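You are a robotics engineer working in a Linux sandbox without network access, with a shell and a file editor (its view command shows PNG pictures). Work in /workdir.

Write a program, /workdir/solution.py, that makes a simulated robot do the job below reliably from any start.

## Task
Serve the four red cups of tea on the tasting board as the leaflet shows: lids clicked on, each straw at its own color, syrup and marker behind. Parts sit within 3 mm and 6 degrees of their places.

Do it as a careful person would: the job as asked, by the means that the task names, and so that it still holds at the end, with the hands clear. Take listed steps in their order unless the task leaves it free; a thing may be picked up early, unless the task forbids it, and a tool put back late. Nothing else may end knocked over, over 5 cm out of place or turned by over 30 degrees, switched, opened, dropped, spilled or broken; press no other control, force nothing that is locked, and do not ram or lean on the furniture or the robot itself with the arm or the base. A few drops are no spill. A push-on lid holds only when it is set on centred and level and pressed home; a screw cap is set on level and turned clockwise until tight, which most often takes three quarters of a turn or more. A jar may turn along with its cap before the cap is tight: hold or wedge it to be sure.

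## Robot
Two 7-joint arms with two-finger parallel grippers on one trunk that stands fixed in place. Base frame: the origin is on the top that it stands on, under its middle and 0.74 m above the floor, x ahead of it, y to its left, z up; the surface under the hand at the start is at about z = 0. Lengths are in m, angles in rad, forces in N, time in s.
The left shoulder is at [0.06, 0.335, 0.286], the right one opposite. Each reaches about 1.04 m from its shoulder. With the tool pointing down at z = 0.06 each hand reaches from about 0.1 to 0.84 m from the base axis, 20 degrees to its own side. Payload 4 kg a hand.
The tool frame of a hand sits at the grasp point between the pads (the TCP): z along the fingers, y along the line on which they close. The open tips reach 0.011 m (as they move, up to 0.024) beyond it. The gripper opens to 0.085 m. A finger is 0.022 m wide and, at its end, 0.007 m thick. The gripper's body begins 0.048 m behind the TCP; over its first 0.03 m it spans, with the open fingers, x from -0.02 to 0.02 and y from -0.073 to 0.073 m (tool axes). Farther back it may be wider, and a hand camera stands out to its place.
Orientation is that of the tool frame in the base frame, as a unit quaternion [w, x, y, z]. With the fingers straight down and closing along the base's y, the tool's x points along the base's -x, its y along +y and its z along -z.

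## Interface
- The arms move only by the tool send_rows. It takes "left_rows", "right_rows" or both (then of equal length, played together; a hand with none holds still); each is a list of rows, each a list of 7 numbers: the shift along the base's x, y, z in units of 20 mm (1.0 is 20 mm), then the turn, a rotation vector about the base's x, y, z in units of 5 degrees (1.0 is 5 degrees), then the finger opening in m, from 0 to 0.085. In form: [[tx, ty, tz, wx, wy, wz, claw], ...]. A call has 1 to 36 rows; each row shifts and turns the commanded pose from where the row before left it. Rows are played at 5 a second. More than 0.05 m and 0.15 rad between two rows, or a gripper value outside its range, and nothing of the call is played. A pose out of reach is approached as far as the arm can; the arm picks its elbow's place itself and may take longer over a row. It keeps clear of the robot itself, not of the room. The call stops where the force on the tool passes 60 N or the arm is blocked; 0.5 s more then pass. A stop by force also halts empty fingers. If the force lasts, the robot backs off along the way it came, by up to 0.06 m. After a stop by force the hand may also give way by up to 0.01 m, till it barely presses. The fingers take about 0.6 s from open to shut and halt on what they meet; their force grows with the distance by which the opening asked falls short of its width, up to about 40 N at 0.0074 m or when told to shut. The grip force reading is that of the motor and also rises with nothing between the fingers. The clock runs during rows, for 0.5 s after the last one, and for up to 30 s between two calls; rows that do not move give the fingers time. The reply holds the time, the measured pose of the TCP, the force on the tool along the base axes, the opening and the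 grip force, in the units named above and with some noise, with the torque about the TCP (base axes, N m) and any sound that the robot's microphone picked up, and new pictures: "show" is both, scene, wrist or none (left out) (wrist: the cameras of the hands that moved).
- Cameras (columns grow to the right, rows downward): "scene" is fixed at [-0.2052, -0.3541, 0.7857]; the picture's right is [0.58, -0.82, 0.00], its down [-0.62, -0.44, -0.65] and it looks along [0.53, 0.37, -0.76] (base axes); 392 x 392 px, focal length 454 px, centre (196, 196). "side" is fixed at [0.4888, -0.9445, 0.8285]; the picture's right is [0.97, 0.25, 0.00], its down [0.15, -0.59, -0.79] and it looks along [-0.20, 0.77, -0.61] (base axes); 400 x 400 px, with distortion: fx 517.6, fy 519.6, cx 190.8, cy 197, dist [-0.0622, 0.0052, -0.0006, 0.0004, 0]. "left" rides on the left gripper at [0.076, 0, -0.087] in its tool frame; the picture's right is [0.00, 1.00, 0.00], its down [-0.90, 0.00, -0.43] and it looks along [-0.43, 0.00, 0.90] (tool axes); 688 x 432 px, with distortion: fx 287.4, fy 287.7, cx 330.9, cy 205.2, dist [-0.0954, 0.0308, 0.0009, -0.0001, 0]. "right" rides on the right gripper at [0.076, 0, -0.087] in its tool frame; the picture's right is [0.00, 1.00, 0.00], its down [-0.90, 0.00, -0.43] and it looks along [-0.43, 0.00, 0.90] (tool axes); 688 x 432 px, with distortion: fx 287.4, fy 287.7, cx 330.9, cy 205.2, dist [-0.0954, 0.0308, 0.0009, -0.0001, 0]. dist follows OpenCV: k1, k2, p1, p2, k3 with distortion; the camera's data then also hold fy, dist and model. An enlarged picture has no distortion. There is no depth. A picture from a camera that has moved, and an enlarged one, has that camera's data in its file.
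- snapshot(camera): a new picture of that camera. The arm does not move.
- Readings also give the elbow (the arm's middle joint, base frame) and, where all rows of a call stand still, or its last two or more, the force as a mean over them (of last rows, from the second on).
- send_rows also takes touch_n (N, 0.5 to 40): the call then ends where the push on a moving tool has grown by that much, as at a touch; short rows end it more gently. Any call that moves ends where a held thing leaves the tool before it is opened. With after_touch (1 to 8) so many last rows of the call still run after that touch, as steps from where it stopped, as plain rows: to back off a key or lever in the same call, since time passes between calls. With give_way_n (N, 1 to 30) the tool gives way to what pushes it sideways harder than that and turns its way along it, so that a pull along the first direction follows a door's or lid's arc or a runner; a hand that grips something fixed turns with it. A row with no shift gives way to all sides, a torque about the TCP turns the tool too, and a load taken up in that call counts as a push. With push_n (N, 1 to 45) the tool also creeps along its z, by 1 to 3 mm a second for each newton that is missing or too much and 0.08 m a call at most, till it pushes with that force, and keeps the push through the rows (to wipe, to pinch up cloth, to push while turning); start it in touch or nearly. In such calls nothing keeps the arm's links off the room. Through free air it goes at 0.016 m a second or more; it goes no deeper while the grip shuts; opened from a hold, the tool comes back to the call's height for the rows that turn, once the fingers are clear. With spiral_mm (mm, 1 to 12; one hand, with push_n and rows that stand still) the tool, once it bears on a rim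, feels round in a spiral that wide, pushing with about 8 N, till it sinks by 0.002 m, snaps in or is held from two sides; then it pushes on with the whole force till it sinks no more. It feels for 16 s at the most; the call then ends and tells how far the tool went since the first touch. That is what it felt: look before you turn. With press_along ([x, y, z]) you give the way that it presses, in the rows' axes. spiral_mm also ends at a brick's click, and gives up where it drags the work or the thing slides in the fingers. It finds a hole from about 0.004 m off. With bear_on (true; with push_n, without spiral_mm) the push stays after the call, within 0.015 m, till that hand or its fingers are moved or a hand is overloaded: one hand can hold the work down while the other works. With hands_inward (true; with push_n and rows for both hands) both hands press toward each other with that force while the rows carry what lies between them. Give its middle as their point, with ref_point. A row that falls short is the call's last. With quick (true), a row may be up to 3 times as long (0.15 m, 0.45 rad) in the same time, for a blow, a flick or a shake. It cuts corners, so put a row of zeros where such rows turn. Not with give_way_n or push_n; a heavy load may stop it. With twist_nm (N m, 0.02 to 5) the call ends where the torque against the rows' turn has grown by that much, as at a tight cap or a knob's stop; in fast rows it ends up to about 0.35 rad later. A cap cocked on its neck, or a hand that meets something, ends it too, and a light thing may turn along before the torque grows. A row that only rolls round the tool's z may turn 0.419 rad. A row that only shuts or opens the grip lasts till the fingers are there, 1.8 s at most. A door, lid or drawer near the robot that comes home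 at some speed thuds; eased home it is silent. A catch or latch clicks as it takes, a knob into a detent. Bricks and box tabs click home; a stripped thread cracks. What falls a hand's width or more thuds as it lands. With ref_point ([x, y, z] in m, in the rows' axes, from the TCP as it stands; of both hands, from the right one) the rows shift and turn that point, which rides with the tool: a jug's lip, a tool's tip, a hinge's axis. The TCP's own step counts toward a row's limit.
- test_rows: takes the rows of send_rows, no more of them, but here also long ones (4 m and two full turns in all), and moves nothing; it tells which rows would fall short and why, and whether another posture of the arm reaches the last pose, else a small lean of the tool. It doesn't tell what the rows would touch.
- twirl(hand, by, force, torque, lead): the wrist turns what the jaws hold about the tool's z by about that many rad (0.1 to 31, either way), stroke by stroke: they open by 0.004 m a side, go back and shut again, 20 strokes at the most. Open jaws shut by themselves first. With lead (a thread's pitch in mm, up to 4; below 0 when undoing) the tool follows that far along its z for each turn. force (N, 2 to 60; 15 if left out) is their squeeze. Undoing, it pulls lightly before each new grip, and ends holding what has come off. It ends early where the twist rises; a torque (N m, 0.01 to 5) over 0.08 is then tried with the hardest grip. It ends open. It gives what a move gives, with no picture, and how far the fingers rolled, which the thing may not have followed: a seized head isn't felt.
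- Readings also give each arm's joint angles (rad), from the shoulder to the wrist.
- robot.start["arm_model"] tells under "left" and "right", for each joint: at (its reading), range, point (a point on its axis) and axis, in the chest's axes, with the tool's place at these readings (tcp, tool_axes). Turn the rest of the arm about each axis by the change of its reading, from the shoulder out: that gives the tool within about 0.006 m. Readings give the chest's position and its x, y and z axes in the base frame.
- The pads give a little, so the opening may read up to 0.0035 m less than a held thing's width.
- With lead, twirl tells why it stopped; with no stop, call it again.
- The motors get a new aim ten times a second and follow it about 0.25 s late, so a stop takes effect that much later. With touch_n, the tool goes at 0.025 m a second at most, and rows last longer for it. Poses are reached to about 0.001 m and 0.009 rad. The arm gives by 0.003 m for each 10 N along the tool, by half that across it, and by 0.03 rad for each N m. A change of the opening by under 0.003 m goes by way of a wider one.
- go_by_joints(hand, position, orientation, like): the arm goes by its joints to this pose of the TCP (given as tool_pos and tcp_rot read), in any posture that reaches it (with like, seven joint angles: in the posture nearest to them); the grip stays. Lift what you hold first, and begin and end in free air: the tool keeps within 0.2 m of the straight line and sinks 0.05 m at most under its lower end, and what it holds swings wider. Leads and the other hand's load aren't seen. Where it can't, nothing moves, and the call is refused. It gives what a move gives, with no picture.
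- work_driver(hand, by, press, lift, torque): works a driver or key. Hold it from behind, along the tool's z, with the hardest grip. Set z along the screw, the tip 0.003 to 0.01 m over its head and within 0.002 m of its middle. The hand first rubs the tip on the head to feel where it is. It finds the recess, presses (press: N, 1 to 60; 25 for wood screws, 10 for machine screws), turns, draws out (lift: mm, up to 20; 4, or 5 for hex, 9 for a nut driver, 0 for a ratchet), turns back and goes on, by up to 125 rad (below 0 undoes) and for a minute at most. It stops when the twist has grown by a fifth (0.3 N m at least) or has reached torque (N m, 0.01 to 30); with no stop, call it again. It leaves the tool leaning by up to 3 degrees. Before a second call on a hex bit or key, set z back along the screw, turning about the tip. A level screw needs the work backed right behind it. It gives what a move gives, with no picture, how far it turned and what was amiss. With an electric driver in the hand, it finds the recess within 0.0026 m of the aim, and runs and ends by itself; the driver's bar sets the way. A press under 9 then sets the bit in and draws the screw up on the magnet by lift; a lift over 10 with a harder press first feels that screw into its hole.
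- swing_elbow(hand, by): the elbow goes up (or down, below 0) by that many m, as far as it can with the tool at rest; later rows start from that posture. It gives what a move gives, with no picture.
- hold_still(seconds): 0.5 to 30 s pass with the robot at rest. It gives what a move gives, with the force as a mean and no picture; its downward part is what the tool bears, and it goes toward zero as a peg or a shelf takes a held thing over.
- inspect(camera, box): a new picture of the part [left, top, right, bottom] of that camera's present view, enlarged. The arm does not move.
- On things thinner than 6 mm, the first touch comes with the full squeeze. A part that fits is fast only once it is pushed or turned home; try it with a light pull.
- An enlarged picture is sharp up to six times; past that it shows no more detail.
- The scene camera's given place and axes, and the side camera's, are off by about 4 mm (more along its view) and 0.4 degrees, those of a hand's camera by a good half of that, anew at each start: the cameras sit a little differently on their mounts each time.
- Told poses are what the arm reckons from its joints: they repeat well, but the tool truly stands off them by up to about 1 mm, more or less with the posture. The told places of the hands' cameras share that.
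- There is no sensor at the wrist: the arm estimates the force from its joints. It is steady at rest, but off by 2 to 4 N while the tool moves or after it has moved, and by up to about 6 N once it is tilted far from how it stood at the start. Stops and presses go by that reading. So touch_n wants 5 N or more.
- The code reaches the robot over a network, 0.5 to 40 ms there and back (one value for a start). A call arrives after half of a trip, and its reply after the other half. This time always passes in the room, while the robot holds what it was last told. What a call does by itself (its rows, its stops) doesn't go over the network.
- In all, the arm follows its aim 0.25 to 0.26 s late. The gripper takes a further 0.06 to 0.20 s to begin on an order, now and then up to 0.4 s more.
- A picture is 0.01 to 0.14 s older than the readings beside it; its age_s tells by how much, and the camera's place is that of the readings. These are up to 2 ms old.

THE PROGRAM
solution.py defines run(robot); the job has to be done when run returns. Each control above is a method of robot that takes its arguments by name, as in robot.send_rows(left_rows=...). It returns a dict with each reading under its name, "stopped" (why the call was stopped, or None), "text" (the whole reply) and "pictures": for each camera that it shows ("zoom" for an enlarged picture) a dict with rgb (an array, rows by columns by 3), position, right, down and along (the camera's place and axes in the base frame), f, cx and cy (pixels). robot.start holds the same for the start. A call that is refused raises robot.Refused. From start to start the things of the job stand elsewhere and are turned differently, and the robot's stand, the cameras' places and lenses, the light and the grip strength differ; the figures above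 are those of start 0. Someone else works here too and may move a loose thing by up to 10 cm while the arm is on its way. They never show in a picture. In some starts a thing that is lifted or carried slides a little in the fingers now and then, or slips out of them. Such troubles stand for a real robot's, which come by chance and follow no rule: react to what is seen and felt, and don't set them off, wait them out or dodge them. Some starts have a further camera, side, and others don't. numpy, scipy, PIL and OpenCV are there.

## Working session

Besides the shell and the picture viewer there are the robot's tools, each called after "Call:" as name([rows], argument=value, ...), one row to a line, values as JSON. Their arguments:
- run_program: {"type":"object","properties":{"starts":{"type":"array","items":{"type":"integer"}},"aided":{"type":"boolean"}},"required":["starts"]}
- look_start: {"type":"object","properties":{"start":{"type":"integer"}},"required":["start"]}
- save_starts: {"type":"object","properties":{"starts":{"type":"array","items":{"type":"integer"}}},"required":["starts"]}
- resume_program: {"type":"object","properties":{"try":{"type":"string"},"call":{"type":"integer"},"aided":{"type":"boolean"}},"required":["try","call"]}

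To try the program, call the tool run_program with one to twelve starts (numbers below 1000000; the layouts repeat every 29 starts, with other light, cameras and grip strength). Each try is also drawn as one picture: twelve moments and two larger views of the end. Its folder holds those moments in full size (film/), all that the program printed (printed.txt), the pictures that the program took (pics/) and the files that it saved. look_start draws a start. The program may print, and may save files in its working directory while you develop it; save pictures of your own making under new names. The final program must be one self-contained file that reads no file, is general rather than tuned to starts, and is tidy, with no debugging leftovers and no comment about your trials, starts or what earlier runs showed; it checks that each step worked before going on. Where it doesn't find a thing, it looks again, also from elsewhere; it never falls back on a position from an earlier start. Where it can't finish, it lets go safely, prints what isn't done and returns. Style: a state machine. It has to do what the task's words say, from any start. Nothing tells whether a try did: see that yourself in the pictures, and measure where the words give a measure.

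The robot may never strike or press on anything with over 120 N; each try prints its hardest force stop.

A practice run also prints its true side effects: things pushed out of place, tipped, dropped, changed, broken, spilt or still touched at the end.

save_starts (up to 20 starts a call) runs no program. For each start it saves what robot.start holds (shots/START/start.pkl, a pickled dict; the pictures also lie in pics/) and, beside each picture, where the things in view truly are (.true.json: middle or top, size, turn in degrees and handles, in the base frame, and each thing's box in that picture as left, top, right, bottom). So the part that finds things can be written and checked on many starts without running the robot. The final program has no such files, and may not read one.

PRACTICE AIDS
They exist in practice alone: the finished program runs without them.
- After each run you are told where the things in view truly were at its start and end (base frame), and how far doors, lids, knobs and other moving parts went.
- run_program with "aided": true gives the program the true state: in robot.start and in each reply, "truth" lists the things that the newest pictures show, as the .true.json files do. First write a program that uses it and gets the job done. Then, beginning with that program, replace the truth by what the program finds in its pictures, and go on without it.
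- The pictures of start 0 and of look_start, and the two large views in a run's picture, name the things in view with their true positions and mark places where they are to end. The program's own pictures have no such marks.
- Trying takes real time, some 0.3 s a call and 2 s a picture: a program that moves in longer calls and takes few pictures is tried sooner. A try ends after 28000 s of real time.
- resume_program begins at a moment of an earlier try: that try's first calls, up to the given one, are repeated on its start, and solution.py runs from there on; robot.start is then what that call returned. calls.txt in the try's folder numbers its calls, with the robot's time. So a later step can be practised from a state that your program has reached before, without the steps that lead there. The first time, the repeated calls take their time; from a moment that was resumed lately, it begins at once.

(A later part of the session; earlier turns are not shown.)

```bash
cd /workdir && cat src/a_geometry.py src/b_pictures.py src/c_outlines.py
```

```text
"""Serve a round of tea: cups, lids, straws, syrup and marker go onto the tasting board.

The hand cameras survey the table and are calibrated on the board's rings.  Each part is then
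fetched and fitted by the state machine at the end of this file, which looks before every
grasp and insertion and checks the result afterwards.  Lengths are in m, angles in rad.
"""
import enum
import functools
import itertools
import math
from dataclasses import dataclass, field, replace
from typing import Callable, NamedTuple

import cv2
import numpy as np
from scipy import ndimage, spatial
from scipy.spatial.transform import Rotation

# ---------------------------------------------------------------------------------------------
# Poses and the shape of the robot
# ---------------------------------------------------------------------------------------------

UP = np.array([0.0, 0.0, 1.0])
FINGERS_DOWN = np.diag([-1.0, 1.0, -1.0])
UPPER_ARM, FOREARM, WRIST_TO_TCP = 0.4208, 0.3143, 0.3095
LINK_RADIUS = 0.05
FULLY_OPEN = 0.085
PAD_HALF_WIDTH = 0.011
CAMERA_AT = np.array([0.076, 0.0, -0.087])
MAST = (np.array([-0.01, 0.0, 0.12]), np.array([-0.18, 0.0, 0.85]), 0.025)
POST = ((np.zeros(3), np.array([0.0, 0.0, 0.07]), 0.053),
        (np.array([-0.08, 0.0, 0.11]), np.array([0.062, 0.0, 0.11]), 0.033))


def unit(vector):
    return vector / np.linalg.norm(vector, axis=-1, keepdims=True)


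def level(angle):
    """The horizontal unit vector at this bearing."""
    return np.array([math.cos(angle), math.sin(angle), 0.0])


def bearing(vector):
    return math.atan2(vector[1], vector[0])


def apart(a, b):
    """Horizontal distance of two points."""
    return math.hypot(a[0] - b[0], a[1] - b[1])


def at_height(point, z):
    return np.array([point[0], point[1], z])


def turned(rotation_vector):
    return Rotation.from_rotvec(rotation_vector).as_matrix()


def turn_between(axes_from, axes_to):
    return Rotation.from_matrix(axes_to @ axes_from.T).as_rotvec()


@dataclass(frozen=True, eq=False)
class Pose:
    """A pose of the TCP.  The camera looks toward yaw; pitch leans the wrist the same way."""
    pos: np.ndarray
    yaw: float
    pitch: float

    def axes(self):
        cy, sy = math.cos(self.yaw), math.sin(self.yaw)
        cp, sp = math.cos(self.pitch), math.sin(self.pitch)
        return np.array([[cy * cp, -sy, cy * sp],
                         [sy * cp, cy, sy * sp],
                         [-sp, 0.0, cp]]) @ FINGERS_DOWN

    @classmethod
    def nearest(cls, pos, axes):
        yaw = bearing(axes[:, 1]) - math.pi / 2
        return cls(pos, yaw, math.atan2(-axes[:, 2] @ level(yaw), -axes[2, 2]))

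    def moved(self, shift):
        return replace(self, pos=self.pos + shift)

    def lifted_to(self, z):
        return replace(self, pos=at_height(self.pos, max(z, self.pos[2])))

    def carry(self, points):
        """Tool coordinates to base coordinates."""
        return self.pos + points @ self.axes.T


def tip_reach(opening):
    """How far the fingertips stand beyond the TCP; they swing on a 57 mm link."""
    return 0.05715 * math.sqrt(1 - (opening / 0.1143 - 0.0924) ** 2) - 0.0326


def finger_boxes(opening):
    """Corner pairs, in tool coordinates, of boxes round the fingers and their links."""
    tip, half = tip_reach(opening), opening / 2
    boxes = []
    for width, thickness, back, front in ((PAD_HALF_WIDTH, 0.0075, 0.007, 0.0),
                                          (PAD_HALF_WIDTH, 0.014, 0.040, 0.007),
                                          (0.019, 0.034, 0.062, 0.039)):
        boxes.append(((-width, half, tip - back), (width, half + thickness, tip - front)))
        boxes.append(((-width, -half - thickness, tip - back), (width, -half, tip - front)))
    knuckle = 0.066 + 0.1 * opening
    boxes.append(((-0.02, -knuckle, -0.1), (0.02, knuckle, min(tip - 0.062, -0.046))))
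    return np.array(boxes)


@functools.lru_cache(maxsize=None)
def hand_points(opening):
    """Points on the outside of the whole hand, with its cameras, in tool coordinates."""
    body = np.array([((-0.034, -0.034, -0.26), (0.034, 0.034, -0.1)),
                     ((-0.058, -0.018, -0.124), (-0.03, 0.018, -0.084)),
                     ((0.06, -0.018, -0.118), (0.1, 0.018, -0.084)),
                     ((0.034, -0.046, -0.176), (0.082, 0.046, -0.135))])
    points = []
    for low, high in np.concatenate([finger_boxes(opening), body]):
        spacing = 0.007 if high[2] > -0.03 else 0.014
        ticks = [np.linspace(a, b, math.ceil((b - a) / spacing) + 1) for a, b in zip(low, high)]
        grid = np.stack(np.meshgrid(*ticks), -1).reshape(-1, 3)
        points.append(grid[(np.isclose(grid, low) | np.isclose(grid, high)).any(1)])
    return np.concatenate(points)


def distance_to_rod(points, start, end, radius):
    along = np.clip((points - start) @ (end - start) / np.sum((end - start) ** 2), 0, 1)
    return np.linalg.norm(points - start - along[:, None] * (end - start), axis=1) - radius


@dataclass
class Block:
    """An obstacle that stands on the table: a rectangle in plan, grown by a radius."""
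    centre: np.ndarray
    top: float
    radius: float = 0.0
    half_size: tuple = (0.0, 0.0)
    yaw: float = 0.0

    def distance(self, points):
        c, s = math.cos(self.yaw), math.sin(self.yaw)
        dx, dy = points[:, 0] - self.centre[0], points[:, 1] - self.centre[1]
        beside = np.hypot(np.maximum(np.abs(c * dx + s * dy) - self.half_size[0], 0),
                          np.maximum(np.abs(c * dy - s * dx) - self.half_size[1], 0))
        return np.hypot(np.maximum(beside - self.radius, 0),
                        np.maximum(points[:, 2] - self.top, 0))

    def hides(self, points, eye):
        """Points inside the block, as in one of its holes, don't show."""
        return (self.distance(points) == 0) & (points[:, 2] < self.top - 0.002)

    def could_touch(self, point, reach):
        return apart(point, self.centre) < reach + self.radius + math.hypot(*self.half_size)


# ---------------------------------------------------------------------------------------------
# Pictures
# ---------------------------------------------------------------------------------------------

PICTURE_SIZE = np.array([688, 432])
HUES = {"yellow": (42, 66), "green": (78, 135), "blue": (200, 250), "pink": (290, 349)}


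@dataclass(frozen=True, eq=False)
class Lens:
    """A camera in the base frame; the columns of axes are its right, down and along."""
    origin: np.ndarray
    axes: np.ndarray
    focal: np.ndarray
    centre: np.ndarray
    distortion: np.ndarray

    @classmethod
    def of(cls, picture):
        axes = np.transpose([picture["right"], picture["down"], picture["along"]])
        return cls(np.array(picture["position"]), Rotation.from_matrix(axes).as_matrix(),
                   np.array([picture["f"], picture.get("fy", picture["f"])]),
                   np.array([picture["cx"], picture["cy"]]) - 0.5,
                   np.array(picture.get("dist", np.zeros(5)), float))

    def corrected(self, fix):
        """Shifted by fix[:3] and turned by fix[3:], both in its own axes."""
        return replace(self, origin=self.origin + self.axes @ fix[:3],
                       axes=self.axes @ turned(fix[3:]))

    def carried(self, pos, axes):
        """A lens given in tool coordinates, for the tool at this pose."""
        return replace(self, origin=pos + axes @ self.origin, axes=axes @ self.axes)

    def project(self, points):
        seen = (points - self.origin) @ self.axes
        depth = np.maximum(seen[..., 2], 0.001)
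        x, y = seen[..., 0] / depth, seen[..., 1] / depth
        k1, k2, p1, p2, k3 = self.distortion
        r2 = np.minimum(x * x + y * y, 2.6)
        gain = 1 + r2 * (k1 + r2 * (k2 + r2 * k3)) + 2 * (p1 * y + p2 * x).clip(-0.01, 0.01)
        return np.stack([x * gain + p2 * r2, y * gain + p1 * r2], -1) * self.focal + self.centre

    def rays(self, pixels):
        flat = cv2.undistortPoints((pixels - self.centre).reshape(-1, 1, 2) / self.focal,
                                   np.eye(3), self.distortion)[:, 0]
        return np.c_[flat, np.ones(len(flat))] @ self.axes.T

    def box_round(self, points):
        """The part of the picture, in its proportions, that shows these points."""
        pixels = self.project(points)
        low, high = pixels.min(0), pixels.max(0)
        half = PICTURE_SIZE / 2 * np.clip(((high - low) / PICTURE_SIZE).max(), 1 / 6, 1)
        middle = np.clip((low + high) / 2, half, PICTURE_SIZE - half)
        return [round(value) for value in (*(middle - half), *(middle + half))]


def sample(image, pixels):
    """Bilinear samples at an array of pixels with two leading axes; zero off the picture."""
    return cv2.remap(image, pixels.astype(np.float32), None, cv2.INTER_LINEAR)


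def ramp(value, low, high):
    return np.clip((value - low) / (high - low), 0, 1)


class View:
    """A picture from a hand camera, with the state of the hand that took it."""

    def __init__(self, picture, arm):
        self.arm, self.told_lens = arm, Lens.of(picture)
        self.tool_pos, self.tool_axes, self.opening = arm.pos, arm.axes, arm.width
        self.rgb = picture["rgb"].astype(np.float32)

    @property
    def lens(self):
        return self.told_lens.corrected(self.arm.camera_fix)

    def clear(self):
        """1 where the picture shows the room, 0 on the fingers and along its border."""
        rows, columns = self.rgb.shape[:2]
        grid = np.stack(np.meshgrid(np.arange(1.5, columns, 4), np.arange(1.5, rows, 4)), -1)
        rays = self.lens.rays(grid) @ self.tool_axes
        eye = (self.lens.origin - self.tool_pos) @ self.tool_axes
        crossings = (finger_boxes(self.opening) - eye) / rays[:, None, None, :]
        hit = (crossings.min(2).max(-1) < crossings.max(2).min(-1)).any(1)
        mask = cv2.resize((~hit).reshape(grid.shape[:2]).astype(np.uint8), (columns, rows))
        return cv2.erode(mask, np.ones((7, 7)), borderValue=0).astype(np.float32)

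    def hsv(self):
        """Hue in degrees, saturation and value, with the camera's colour cast taken out."""
        gains = self.arm.colour_gains
        balanced = np.minimum(self.smoothed(0.6) * gains / 255, gains.min())
        return cv2.cvtColor(balanced.astype(np.float32), cv2.COLOR_RGB2HSV)

    def grey_gains(self):
        """Channel gains that make the table and the paper in this picture neutral."""
        bright, dim = self.rgb.max(2), self.rgb.min(2)
        grey = np.median(self.rgb[(dim > 0.72 * bright) & (dim > 80) & (bright < 245)], axis=0)
        return grey.mean() / grey

    def tint(self, low, high, saturation):
        """How well each pixel has a hue in this range and this saturation or more; 0 to 1."""
        off = np.abs((self.hsv[..., 0] - (low + high) / 2 + 180) % 360 - 180) - (high - low) / 2
        return (ramp(off, 6, 0) * ramp(self.hsv[..., 1], saturation / 2, saturation)
                * ramp(self.hsv[..., 2], 0.06, 0.12))

    def colours(self):
        """The tints of the four colours that rings and straws come in, as four channels."""
        return np.dstack([self.tint(low, high, 0.26) for low, high in HUES.values()])

    def mean_at(self, image, points, blockers=()):
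        """The mean of a map of the picture at those of the points that show."""
        shown = self.shows(points, blockers)
        return shown @ sample(image, self.lens.project(points)[None])[0] / max(shown.sum(), 1)

    def smoothed(self, sigma):
        return cv2.GaussianBlur(self.rgb, (0, 0), sigma)

    def pixels_per_metre(self, point):
        return self.lens.focal[0] / max((point - self.lens.origin) @ self.lens.axes[:, 2], 0.03)

    def shows(self, points, blockers=()):
        """Which of the points are in the picture, behind no finger and none of the blockers."""
        lens = self.lens
        shown = sample(self.clear, lens.project(points)[None])[0] > 0.99
        for body in blockers:
            shown &= ~body.hides(points, lens.origin)
        return shown

# ---------------------------------------------------------------------------------------------
# Shapes, and fitting their outlines to pictures
# ---------------------------------------------------------------------------------------------

ANY, BRIGHTER, DARKER, BLUER = (0, 0, 0), (1, 1, 1), (-1, -1, -1), (-1, 1, 1)


class Circle(NamedTuple):
    """A level edge.  Arc picks the side as a camera sees it; inside is how its inside differs."""
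    radius: float
    height: float
    arc: str = "all"
    inside: tuple = ANY
    centre: tuple = (0.0, 0.0)
    oval: float = 0.0


class Wall(NamedTuple):
    """A stretch of an upright cylinder or cone, seen by its two sides."""
    radius: float
    bottom: float
    top: float
    flare: float = 0.0


@dataclass(frozen=True, eq=False)
class Shape:
    """Edges that show in pictures, and the solid as (height, radius) pairs from the foot up."""
    circles: tuple
    walls: tuple = ()
    solid: tuple = ((0.0, 0.0), (0.0001, 0.0))

    @property
    def height(self):
        return self.solid[-1][0]

    @property
    def radius(self):
        return max(radius for _, radius in self.solid)


@dataclass(frozen=True, eq=False)
class Body:
    """A shape in the base frame; it stands on its foot, along the last of its axes."""
    shape: Shape
    foot: np.ndarray
    axes: np.ndarray = field(default_factory=lambda: np.eye(3))

    @property
    def lean(self):
        return math.acos(min(self.axes[2, 2], 1.0))

    def at(self, height):
        return self.foot + height * self.axes[:, 2]

    def carry(self, points):
        return self.foot + points @ self.axes.T

    def moved(self, twist, pivot):
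        """Turned about the pivot by twist[3:], then shifted by twist[:3]."""
        turn = turned(twist[3:])
        return Body(self.shape, pivot + turn @ (self.foot - pivot) + twist[:3], turn @ self.axes)

    def carried(self, pos, axes):
        """A body given in tool coordinates, for the tool at this pose."""
        return Body(self.shape, pos + axes @ self.foot, axes @ self.axes)

    def relative_to(self, pos, axes):
        return self.carried(-pos @ axes, axes.T)

    def wall(self, heights, eye):
        """Points at these heights on the side that faces the eye."""
        facing = level(bearing((eye - self.foot) @ self.axes))
        radii = np.interp(heights, *zip(*self.shape.solid))
        return self.carry(np.outer(radii, facing) + np.outer(heights, UP))

    def surface(self):
        """Points on the solid."""
        heights = np.linspace(0, self.shape.height, math.ceil(self.shape.height / 0.012) + 1)
        radii = np.interp(heights, *zip(*self.shape.solid))
        spokes = np.array([level(angle) for angle in np.arange(12) * math.tau / 12])
        return self.carry((radii[:, None, None] * spokes + heights[:, None, None] * UP)
                          .reshape(-1, 3))

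    def hides(self, points, eye):
        """Which of the points the solid hides from the eye."""
        points, eye = (points - self.foot) @ self.axes, (eye - self.foot) @ self.axes
        heights = np.linspace(0, self.shape.height, 32)
        radii = np.interp(heights, *zip(*self.shape.solid))
        share = (heights - points[:, 2:]) / (eye[2] - points[:, 2:])
        crossing = points[:, None, :2] + share[..., None] * (eye - points)[:, None, :2]
        return ((heights > points[:, 2:] + 0.003) & (np.linalg.norm(crossing, axis=2) < radii)).any(1)

    def outline(self, eye):
        """Edge points facing the eye, in own axes: rows of point, tangent, outward, inside."""
        eye = (eye - self.foot) @ self.axes
        rows = []
        for radius, height, arc, inside, centre, oval in self.shape.circles:
            angles = np.linspace(0, math.tau, int(16 + 1600 * radius), endpoint=False)
            outward = np.stack([np.cos(angles), np.sin(angles), 0 * angles], 1)
            points = radius * outward * (1 + oval, 1 - oval, 1) + (*centre, height)
            facing = np.sum(outward * unit(eye - points), 1)
            edge = np.stack(np.broadcast_arrays(points, np.cross(UP, outward), outward, inside), 1)
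            rows.append(edge[{"all": facing < 2, "near": facing > 0.03, "far": facing < 0}[arc]])
        for radius, bottom, top, flare in self.shape.walls:
            grazing = (radius + flare * eye[2]) / math.hypot(*eye[:2])
            heights = np.arange(bottom + 0.001, top, 0.0025)[:, None]
            for side in (-1, 1) if grazing < 0.7 else ():
                outward = level(bearing(eye) + side * math.acos(grazing))
                slope = UP + flare * outward
                rows.append(np.stack(np.broadcast_arrays(radius * outward + heights * slope, slope,
                                                         outward, ANY), 1))
        return np.concatenate(rows)


class Edges:
    """The points of a body's outline that one view shows, and how the picture meets them."""

    def __init__(self, body, view, blockers=()):
        self.view, self.lens = view, view.lens
        outline = body.outline(self.lens.origin)
        shown = view.shows(body.carry(outline[:, 0]), [*blockers, body])
        self.share_shown = shown.mean()
        self.local, tangents, outward, self.inside = outline[shown].transpose(1, 0, 2)
        self.points = body.carry(self.local)
        self.pixels = self.lens.project(self.points)
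        along, across = (self.lens.project(body.carry(self.local + 1e-4 * step)) - self.pixels
                         for step in (tangents, outward))
        normals = unit(along[:, ::-1] * (1, -1))
        self.normals = normals * np.sign(np.sum(normals * across, 1))[:, None]
        self.scale = view.pixels_per_metre(body.at(body.shape.height / 2))

    def agreement(self, points, blur):
        """For each copy of the points, the sum of how well a picture edge runs through them."""
        sigma = max(blur * self.scale, 0.8)
        image, pixels = self.view.smoothed(sigma), self.lens.project(points)
        across, along = (sample(image, pixels - step) - sample(image, pixels + step)
                         for step in (sigma * self.normals, sigma * self.normals[:, ::-1] * (1, -1)))
        across2, along2 = np.sum(across ** 2, -1), np.sum(along ** 2, -1)
        score = (across2 - along2) / (across2 + along2 + 14 ** 2)
        wrong_way = np.sum(across * self.inside, -1) < 0
        return np.sum(np.where(wrong_way, 0, score) * sample(self.view.clear, pixels), -1)

    def snap(self, reach):
        """Find the picture's edge within reach of each point: sets targets and weights."""
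        offsets = np.linspace(-1, 1, 33) * max(reach * self.scale, 2.5)
        step = max(0.00012 * self.scale, 0.7)
        image = self.view.smoothed(step)
        pixels = self.pixels[:, None] + offsets[:, None] * self.normals[:, None]
        change = (sample(image, pixels - step * self.normals[:, None])
                  - sample(image, pixels + step * self.normals[:, None]))
        strength = np.linalg.norm(change, axis=2)
        strength[np.sum(change * self.inside[:, None], 2) < 0] = 0
        best = np.argmax(strength * np.exp(-np.linspace(-1, 1, 33) ** 2), 1).clip(1, 31)
        rows = np.arange(len(best))
        for _ in range(8):
            best = (best + np.sign(strength[rows, best + 1] - strength[rows, best - 1]).astype(int)
                    * (np.maximum(strength[rows, best + 1], strength[rows, best - 1])
                       > strength[rows, best])).clip(1, 31)
        before, peak, after = (strength[rows, best + k] for k in (-1, 0, 1))
        fine = np.clip((after - before) / (2 * (2 * peak - before - after) + 1e-6), -1, 1)
        found = offsets[best] + fine * (offsets[1] - offsets[0])
        self.targets = self.pixels + found[:, None] * self.normals
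        self.weights = ramp(peak, 5, 25) * (peak >= np.maximum(before, after))

    def misses(self, body, lens):
        """Distances of the outline from the snapped edges, in units of their uncertainty."""
        miss = np.sum((lens.project(body.carry(self.local)) - self.targets) * self.normals, 1)
        return self.weights * miss / (0.3 + 0.00008 * self.scale)


class Fit(NamedTuple):
    body: Body
    support: float


def solve(misses, parameters):
    """Robust Gauss-Newton steps for parameters that are scaled to a prior of one."""
    for _ in range(6):
        miss = misses(parameters)
        slopes = np.stack([(misses(parameters + step) - miss) / 0.001
                           for step in 0.001 * np.eye(len(parameters))], 1)
        weights = 0.25 / (1 + (miss / max(2 * np.median(np.abs(miss)), 0.8)) ** 2)
        parameters = parameters - np.linalg.solve(
            slopes.T @ (weights[:, None] * slopes) + np.eye(len(parameters)),
            slopes.T @ (weights * miss) + parameters)
    return parameters


def fit(body, views, freedom, pivot=None, blockers=()):
    """Fit a body to the views.

    Each row of freedom is a twist by which the body may be off, as one standard deviation.
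    The longer ones are searched on a grid first.  The support is the share of the shown outline
    that lies on edges of the pictures.
    """
    pivot = body.foot if pivot is None else pivot

    def edges_of(guess):
        edges = [Edges(guess, view, blockers) for view in views]
        return [e for e in edges if e.share_shown > 0.2]

    edges = edges_of(body)
    if not edges:
        return Fit(body, 0.0)
    lever = np.linalg.norm(edges[0].points - pivot, axis=1).mean()
    spans = 2.5 * np.linalg.norm(freedom * np.repeat([1, lever], 3), axis=1)
    spacing = max(0.001, (np.prod(2 * spans[spans > 0.003]) / 1500) ** (1 / max(sum(spans > 0.003), 1)))
    grid = np.array(list(itertools.product(*(
        np.linspace(-2.5, 2.5, 2 * round(span / spacing) + 1) if span > 0.003 else [0.0]
        for span in spans))))
    twists = grid @ freedom
    turns = turned(twists[:, 3:])
    scores = sum(e.agreement(pivot + twists[:, None, :3]
                             + np.einsum("kij,nj->kni", turns, e.points - pivot), 0.5 * spacing)
                 for e in edges) / sum(len(e.points) for e in edges)
    parameters = grid[np.argmax(scores - 0.003 * np.sum(grid ** 2, 1))]

    for reach in (1.6 * spacing, 0.001, 0.0006):
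        edges = edges_of(body.moved(parameters @ freedom, pivot))
        if not edges:
            return Fit(body, 0.0)
        for e in edges:
            e.snap(reach)
        parameters = solve(lambda p: np.concatenate(
            [e.misses(body.moved(p @ freedom, pivot), e.lens) for e in edges]), parameters)
    body = body.moved(parameters @ freedom, pivot)
    return Fit(body, sum(e.agreement(body.carry(e.local)[None], 0.0002)[0] for e in edges)
               / sum(len(e.points) for e in edges))


def freedoms(shift, turn=(0, 0, 0), axes=np.eye(3)):
    """Rows of twists for standard deviations along and about the given axes."""
    rows = np.diag([*shift, *turn]) @ np.kron(np.eye(2), axes.T)
    return rows[rows.any(1)]
```

```bash
cd /workdir && cat src/d_kinds.py src/e_search.py src/f_arm.py
```

```text
# ---------------------------------------------------------------------------------------------
# The things of the job
# ---------------------------------------------------------------------------------------------

BOARD_TOP = 0.032
RING_SPOTS = [(0.0, 0.075 * (1.5 - index)) for index in range(4)]
BIG_HOLE_SPOT, SMALL_HOLE_SPOT = (0.068, 0.075), (0.068, -0.075)

RING = Shape((Circle(0.027, 0.0, inside=BLUER), Circle(0.0212, 0.0, inside=(1, -1, -1))))
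BIG_HOLE = Shape((Circle(0.015, 0.0, inside=DARKER),))
SMALL_HOLE = Shape((Circle(0.0045, 0.0, inside=DARKER),))
BOARD = Shape(tuple(shape.circles[0]._replace(centre=spot) for shape, spot in (
    *((RING, spot) for spot in RING_SPOTS), (BIG_HOLE, BIG_HOLE_SPOT), (SMALL_HOLE, SMALL_HOLE_SPOT))))

CUP = Shape((Circle(0.0245, 0.0455, inside=BRIGHTER), Circle(0.0215, 0.0462, inside=DARKER)),
            solid=((0.0, 0.015), (0.043, 0.0222), (0.044, 0.0245), (0.047, 0.0245)))
PINCHED_CUP = Shape((*(rim._replace(oval=0.02) for rim in CUP.circles), Circle(0.0155, 0.0005, "near")),
                    (Wall(0.0155, 0.001, 0.025, flare=0.15),), CUP.solid)
LID = Shape((Circle(0.0266, 0.0, "near"), Circle(0.0266, 0.009), Circle(0.023, 0.009),
             Circle(0.0053, 0.013, inside=DARKER)),
            solid=((0.0, 0.0266), (0.008, 0.0266), (0.0085, 0.0067), (0.013, 0.0067)))
STRAW = Shape((Circle(0.003, 0.0, "near"), Circle(0.003, 0.095, "far")), (Wall(0.003, 0.0, 0.095),),
              ((0.0, 0.003), (0.095, 0.003)))
BOTTLE = Shape((Circle(0.014, 0.0, "near"), Circle(0.014, 0.023, "near"),
                Circle(0.014, 0.047, "near"), Circle(0.009, 0.0615, "near"),
                Circle(0.009, 0.076, "far", DARKER)),
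               (Wall(0.014, 0.0, 0.053), Wall(0.009, 0.063, 0.076)),
               ((0.0, 0.014), (0.053, 0.014), (0.0615, 0.009), (0.076, 0.009)))
MARKER = Shape((Circle(0.004, 0.001, "near"), Circle(0.011, 0.079, "near"),
                Circle(0.011, 0.099, "far")),
               (Wall(0.004, 0.002, 0.075), Wall(0.011, 0.079, 0.099)),
               ((0.0, 0.004), (0.075, 0.004), (0.079, 0.011), (0.1, 0.011)))

# ---------------------------------------------------------------------------------------------
# Searching the table: pictures are redrawn as seen from straight above
# ---------------------------------------------------------------------------------------------

CELL = 0.002
PLAN = np.stack(np.meshgrid(np.arange(-0.14, 0.62, CELL), np.arange(-0.8, 0.62, CELL), [0.0],
                            indexing="ij"), -1)[:, :, 0].astype(np.float32)
CUP_IN_RACK, STICK_IN_HOLDER = 0.025, 0.007


def from_above(view, image, z):
    """A picture, or a map of it, as it would lie on the level plane at this height."""
    return sample(image, view.lens.project(PLAN + z * UP))


def circle_kernel(radius):
    ticks = np.arange(-math.ceil(radius / CELL) - 1, math.ceil(radius / CELL) + 2) * CELL
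    x, y = np.meshgrid(ticks, ticks)
    weights = np.maximum(1 - np.abs(np.hypot(x, y) - radius) / CELL, 0)
    return weights / weights.sum(), np.arctan2(y, x)


def circle_mean(plan, radius):
    return cv2.filter2D(plan, -1, circle_kernel(radius)[0])


def circle_edge(plan, radius):
    """How much of the circle round each cell runs along an edge."""
    dx, dy = cv2.Sobel(plan, -1, 1, 0) / 4, cv2.Sobel(plan, -1, 0, 1) / 4
    power = dx * dx + dy * dy + 12 ** 2
    weights, angle = circle_kernel(radius)
    return (cv2.filter2D((dx * dx - dy * dy) / power, -1, weights * np.cos(2 * angle))
            + cv2.filter2D(2 * dx * dy / power, -1, weights * np.sin(2 * angle)))


def ring_likeness(view):
    tint = from_above(view, view.colours.max(2), BOARD_TOP)
    return circle_mean(tint, 0.024) - circle_mean(tint, 0.033)


def cup_likeness(view):
    z = CUP_IN_RACK + 0.046
    white = from_above(view, view.smoothed(0.5).min(2), z)
    red = from_above(view, view.tint(-5, 10, 0.6), z)
    return ((circle_edge(white, 0.0255) + circle_edge(white, 0.0205)) / 2
            * ramp(circle_mean(red, 0.03), 0.0, 0.15))


def lid_likeness(view):
    grey = view.smoothed(0.5).mean(2)
    top, boss = from_above(view, grey, 0.007), from_above(view, grey, 0.0105)
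    hole = 1 - circle_mean(boss, 0.001) / (circle_mean(boss, 0.013) + 1)
    plain = 1 - ramp(circle_mean(from_above(view, view.hsv[..., 1], 0.007), 0.015), 0.15, 0.3)
    return (circle_edge(top, 0.027) + np.clip(ndimage.maximum_filter(hole, 3), 0, 0.4)) * plain


def straw_likeness(view):
    """One channel for each colour."""
    column = np.stack([from_above(view, view.colours, z) for z in np.linspace(0.036, 0.098, 5)])
    column = 0.5 * (column.mean(0) + column.min(0))
    return column - circle_mean(column, 0.008)


def marker_likeness(view):
    orange = view.tint(12, 30, 0.75)
    top, neck = (from_above(view, orange, STICK_IN_HOLDER + h) for h in (0.099, 0.081))
    return (np.minimum(circle_mean(top, 0.007), circle_mean(neck, 0.007))
            - circle_mean(top, 0.017))


def bottle_likeness(view):
    dark = 1 - ramp(view.hsv[..., 2], 0.3, 0.5)
    cap, shoulder = from_above(view, dark, 0.075), from_above(view, view.tint(12, 36, 0.6), 0.053)
    return ((circle_mean(cap, 0.005) - circle_mean(cap, 0.016))
            * ramp(circle_mean(shoulder, 0.012), 0.0, 0.3))


def combined(likeness, views, z):
    """The mean of a likeness over the views that show each cell at this height."""
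    total = weights = 0
    for view in views:
        shown = cv2.blur(from_above(view, view.clear, z), (17, 17))
        distance2 = np.sum((PLAN + z * UP - view.lens.origin) ** 2, 2)
        weight = (ramp(shown, 0.7, 1.0) * 0.1 / distance2)[..., None]
        total, weights = total + weight * np.atleast_3d(likeness(view)), weights + weight
    return (total / np.maximum(weights, 0.1)).astype(np.float32)


def cell_of(point):
    return tuple(np.round((point - PLAN[0, 0])[:2] / CELL).astype(int))


def peaks(scores, count, least):
    """The best places on a map, at least 2 cm apart."""
    tops = np.argwhere((scores == ndimage.maximum_filter(scores, 21)) & (scores > least))
    return [PLAN[i, j].astype(float) for i, j in sorted(tops, key=lambda t: -scores[tuple(t)])[:count]]


def bottle_paint(view, body):
    """How well the picture shows brown glass with a pale label where the body is."""
    eye = view.lens.origin
    return math.sqrt(view.mean_at(view.tint(10, 38, 0.5), body.wall([0.018, 0.05, 0.055], eye))
                     * view.mean_at(view.tint(38, 75, 0.2), body.wall([0.029, 0.035, 0.041], eye)))


def colour_of(views, points, blockers=()):
    """Which of the four colours the views show at these points."""
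    return list(HUES)[np.argmax(sum(view.mean_at(view.colours, points, blockers) for view in views))]

# ---------------------------------------------------------------------------------------------
# Moving an arm
# ---------------------------------------------------------------------------------------------

class Setback(Exception):
    """A step did not go as planned; the state machine decides how to go on."""


class Arm:
    """One arm with its readings, its moves and its camera."""

    def __init__(self, robot, side):
        self.robot, self.side = robot, side
        self.sign = 1 if side == "left" else -1
        start = robot.start
        self.shoulder = np.add(start["chest position"], start["arm_model"][side]["point"][1])
        self.rest = Pose(at_height(self.shoulder + 0.44 * level(1.1 * self.sign), 0.36),
                         1.9 * self.sign, 0.0)
        self.read(start)
        self.opening = FULLY_OPEN
        self.mount = Lens.of(start["pictures"][side]).carried(-self.pos @ self.axes, self.axes.T)
        self.camera_fix, self.colour_gains = np.zeros(6), None

    def read(self, reply):
        w, x, y, z = reply[f"{self.side}_tcp_rot"]
        self.pos = np.array(reply[f"{self.side}_tool_pos"])
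        self.axes = Rotation.from_quat([x, y, z, w]).as_matrix()
        self.force = np.array(reply[f"{self.side}_contact_force"])
        self.width = reply[f"{self.side}_width"]
        self.joints = reply[f"{self.side}_joint angles"]
        self.stopped, self.report = reply["stopped"], reply["text"]

    @property
    def pose(self):
        return Pose.nearest(self.pos, self.axes)

    @property
    def wound_up(self):
        """Whether two shoulder joints have turned against each other, as an upright arm allows."""
        return abs(self.joints[2]) > 1.3

    def posture(self, pose):
        """Elbow and wrist for this pose with the elbow up, and the strain (inf: out of reach)."""
        pointing = pose.axes[:, 2]
        wrist = pose.pos - WRIST_TO_TCP * pointing
        span = np.linalg.norm(wrist - self.shoulder)
        out = (wrist - self.shoulder) / span
        along = min((UPPER_ARM ** 2 - FOREARM ** 2 + span ** 2) / (2 * span), UPPER_ARM)
        elbow = (self.shoulder + along * out
                 + math.sqrt(UPPER_ARM ** 2 - along ** 2) * unit(UP - out[2] * out))
        hinge = np.cross(unit(wrist - elbow), pointing)
        bend = math.atan2(np.linalg.norm(hinge), unit(wrist - elbow) @ pointing)
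        roll = -self.sign * math.atan2(*(hinge @ pose.axes[:, :2])) % math.tau
        if not (0.258 < span < 0.715 and apart(wrist, self.shoulder) > 0.17 and 0.3 < bend < 1.85
                and 0.25 < roll < math.tau - 0.5 and abs(bearing(out)) < 2.3
                and out[0] * hinge[1] > out[1] * hinge[0]):
            return elbow, wrist, math.inf
        forward = (elbow - self.shoulder) @ level(bearing(out))
        strain = (max(0.29 - span, span - 0.66, 0) / 0.04 + max(0.5 - bend, 0) / 0.2
                  + max(0.45 - roll, 0) / 0.3 + max(roll - 3.6, 0) / 3 + max(0.08 - forward, 0) / 0.2)
        return elbow, wrist, strain

    def twist(self, pose, near):
        """The yaw against the bearing from the shoulder, counted from the wrist's end stop."""
        twist = self.sign * (pose.yaw - bearing(pose.pos - self.shoulder))
        return near + math.remainder(twist - near, math.tau)

    def sweep(self, start, goal):
        """A function of 0..1 that goes round the shoulder and never across the wrist's stop."""
        ends = np.array([[bearing(p.pos - self.shoulder), apart(p.pos, self.shoulder), p.pos[2],
                          self.twist(p, near), p.pitch]
                         for p, near in ((start, math.pi - self.joints[6]), (goal, math.pi))])
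        half_angle = min(abs(ends[1, 0] - ends[0, 0]) / 2, 1.0)

        def at(t):
            angle, radius, z, twist, pitch = ends[0] + t * (ends[1] - ends[0])
            chord = radius * math.cos(half_angle) / math.cos(half_angle * (2 * t - 1))
            radius = max(chord, min(radius, 0.27 + 0.4 * z))
            pos = at_height(self.shoulder + radius * level(angle), z)
            return Pose(pos, angle + self.sign * twist, pitch)
        return at

    @staticmethod
    def line(start, goal):
        """A function of 0..1 that shifts straight and turns the short way."""
        swing = math.remainder(goal.yaw - start.yaw, math.tau)
        return lambda t: Pose(start.pos + t * (goal.pos - start.pos), start.yaw + t * swing,
                              start.pitch + t * (goal.pitch - start.pitch))

    @staticmethod
    def steps(leg, pace):
        """Poses along a leg, easing in and out; pace 1 is close to the longest rows allowed."""
        probes = [leg(t) for t in np.linspace(0, 1, 21)]
        longest = 20 * max(max(np.linalg.norm(b.pos - a.pos) / 0.044,
                               np.linalg.norm(turn_between(a.axes, b.axes)) / 0.13)
                           for a, b in zip(probes, probes[1:]))
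        if longest < 0.002:
            return []
        count = math.ceil(longest / pace) + 1
        speeds = np.minimum(np.minimum(np.arange(1, count + 1), np.arange(count, 0, -1)), 2)
        return [leg(t) for t in np.cumsum(speeds) / speeds.sum()]

    def twists_through(self, poses):
        places = [(self.pos, self.axes), *((pose.pos, pose.axes) for pose in poses)]
        return [np.r_[b[0] - a[0], turn_between(a[1], b[1])] for a, b in zip(places, places[1:])]

    def rows(self, twists):
        units = np.repeat([0.02, math.radians(5)], 3)
        return {f"{self.side}_rows": [[*(twist / units).tolist(), float(self.opening)]
                                      for twist in twists]}

    def send(self, twists, **options):
        """Play rows.  False if the robot stopped early or fell short."""
        self.read(self.robot.send_rows(**self.rows(twists), **options))
        return not self.stopped and "out of reach" not in self.report

    def send_freely(self, twists):
        if not self.send(twists):
            raise Setback(f"the {self.side} arm stopped: {self.stopped or 'out of reach'}")

    def go(self, legs, pace=1.0):
        """Move through free air along the legs and come to rest."""
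        poses = [pose for leg in legs for pose in self.steps(leg, pace)] + [legs[-1](1.0)]
        twists = self.twists_through(poses)
        for batch in np.array_split(twists, math.ceil(len(twists) / 36)):
            self.send_freely(batch)

    def unwind(self):
        """Go to rest by the joints, from high above the table, into the plainest posture."""
        self.shift(max(self.rest.pos[2] - self.pos[2], 0) * UP, 0.03)
        x, y, z, w = Rotation.from_matrix(self.rest.axes).as_quat().tolist()
        self.read(self.robot.go_by_joints(hand=self.side, position=self.rest.pos.tolist(),
                                          orientation=[w, x, y, z],
                                          like=[-1.1, 0.3, 0.0, 1.4, 0.0, 1.4, 2.3]))

    def would_pass(self, legs):
        """Ask the robot whether its own body and joints let it through."""
        poses = []
        for leg in legs:
            steps = self.steps(leg, 1.0)
            poses += steps[::-max(math.ceil(len(steps) * len(legs) / 36), 2)][::-1]
        try:
            return not poses or "fall short" not in self.robot.test_rows(
                **self.rows(self.twists_through(poses)))["text"]
        except self.robot.Refused:
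            return False

    @staticmethod
    def straight(vector, step):
        count = min(max(math.ceil(np.linalg.norm(vector) / step), 1), 35)
        return [np.r_[vector / count, 0, 0, 0]] * count + [np.zeros(6)]

    def shift(self, vector, step=0.015):
        self.send_freely(self.straight(vector, step))

    def lower(self, distance, step=0.005, force=6):
        """Go straight down.  True if something was touched on the way."""
        if self.send(self.straight(-distance * UP, step), touch_n=force):
            return False
        if "as much as was asked" not in self.report:
            raise Setback(f"the {self.side} arm stopped: {self.stopped or 'out of reach'}")
        return True

    def settle(self, goal, point=np.zeros(3), tolerance=0.0004):
        """Close in on the goal at a point of the tool; the joints stick, so small steps are cut."""
        for attempt in range(5):
            turn = turn_between(self.axes, goal.axes)
            error = goal.carry(point) - self.pos - self.axes @ point
            if np.linalg.norm(turn) > 0.006 and attempt < 2:
                self.go([self.line(self.pose, goal)], 0.4)
            elif np.linalg.norm(error * (1, 1, 0.4)) > tolerance:
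                self.shift(error * (0.6 if np.linalg.norm(error) < 0.002 else 1.0))
            else:
                break

    def grip(self, opening):
        self.opening = opening
        self.send([np.zeros(6)])

    def look(self, body=None, margin=0.008):
        """A picture from the hand camera; with a body, enlarged round it."""
        if body is None:
            picture = self.robot.snapshot(camera=self.side)["pictures"][self.side]
        else:
            lens = self.mount.carried(self.pos, self.axes).corrected(self.camera_fix)
            points = body.carry(body.outline(lens.origin)[:, 0])
            pads = margin * np.concatenate([lens.axes.T[:2], -lens.axes.T[:2]])
            box = lens.box_round((points[:, None] + pads).reshape(-1, 3))
            picture = self.robot.inspect(camera=self.side, box=box)["pictures"]["zoom"]
        view = View(picture, self)
        if self.colour_gains is None:
            self.colour_gains = view.grey_gains()
        return view
```

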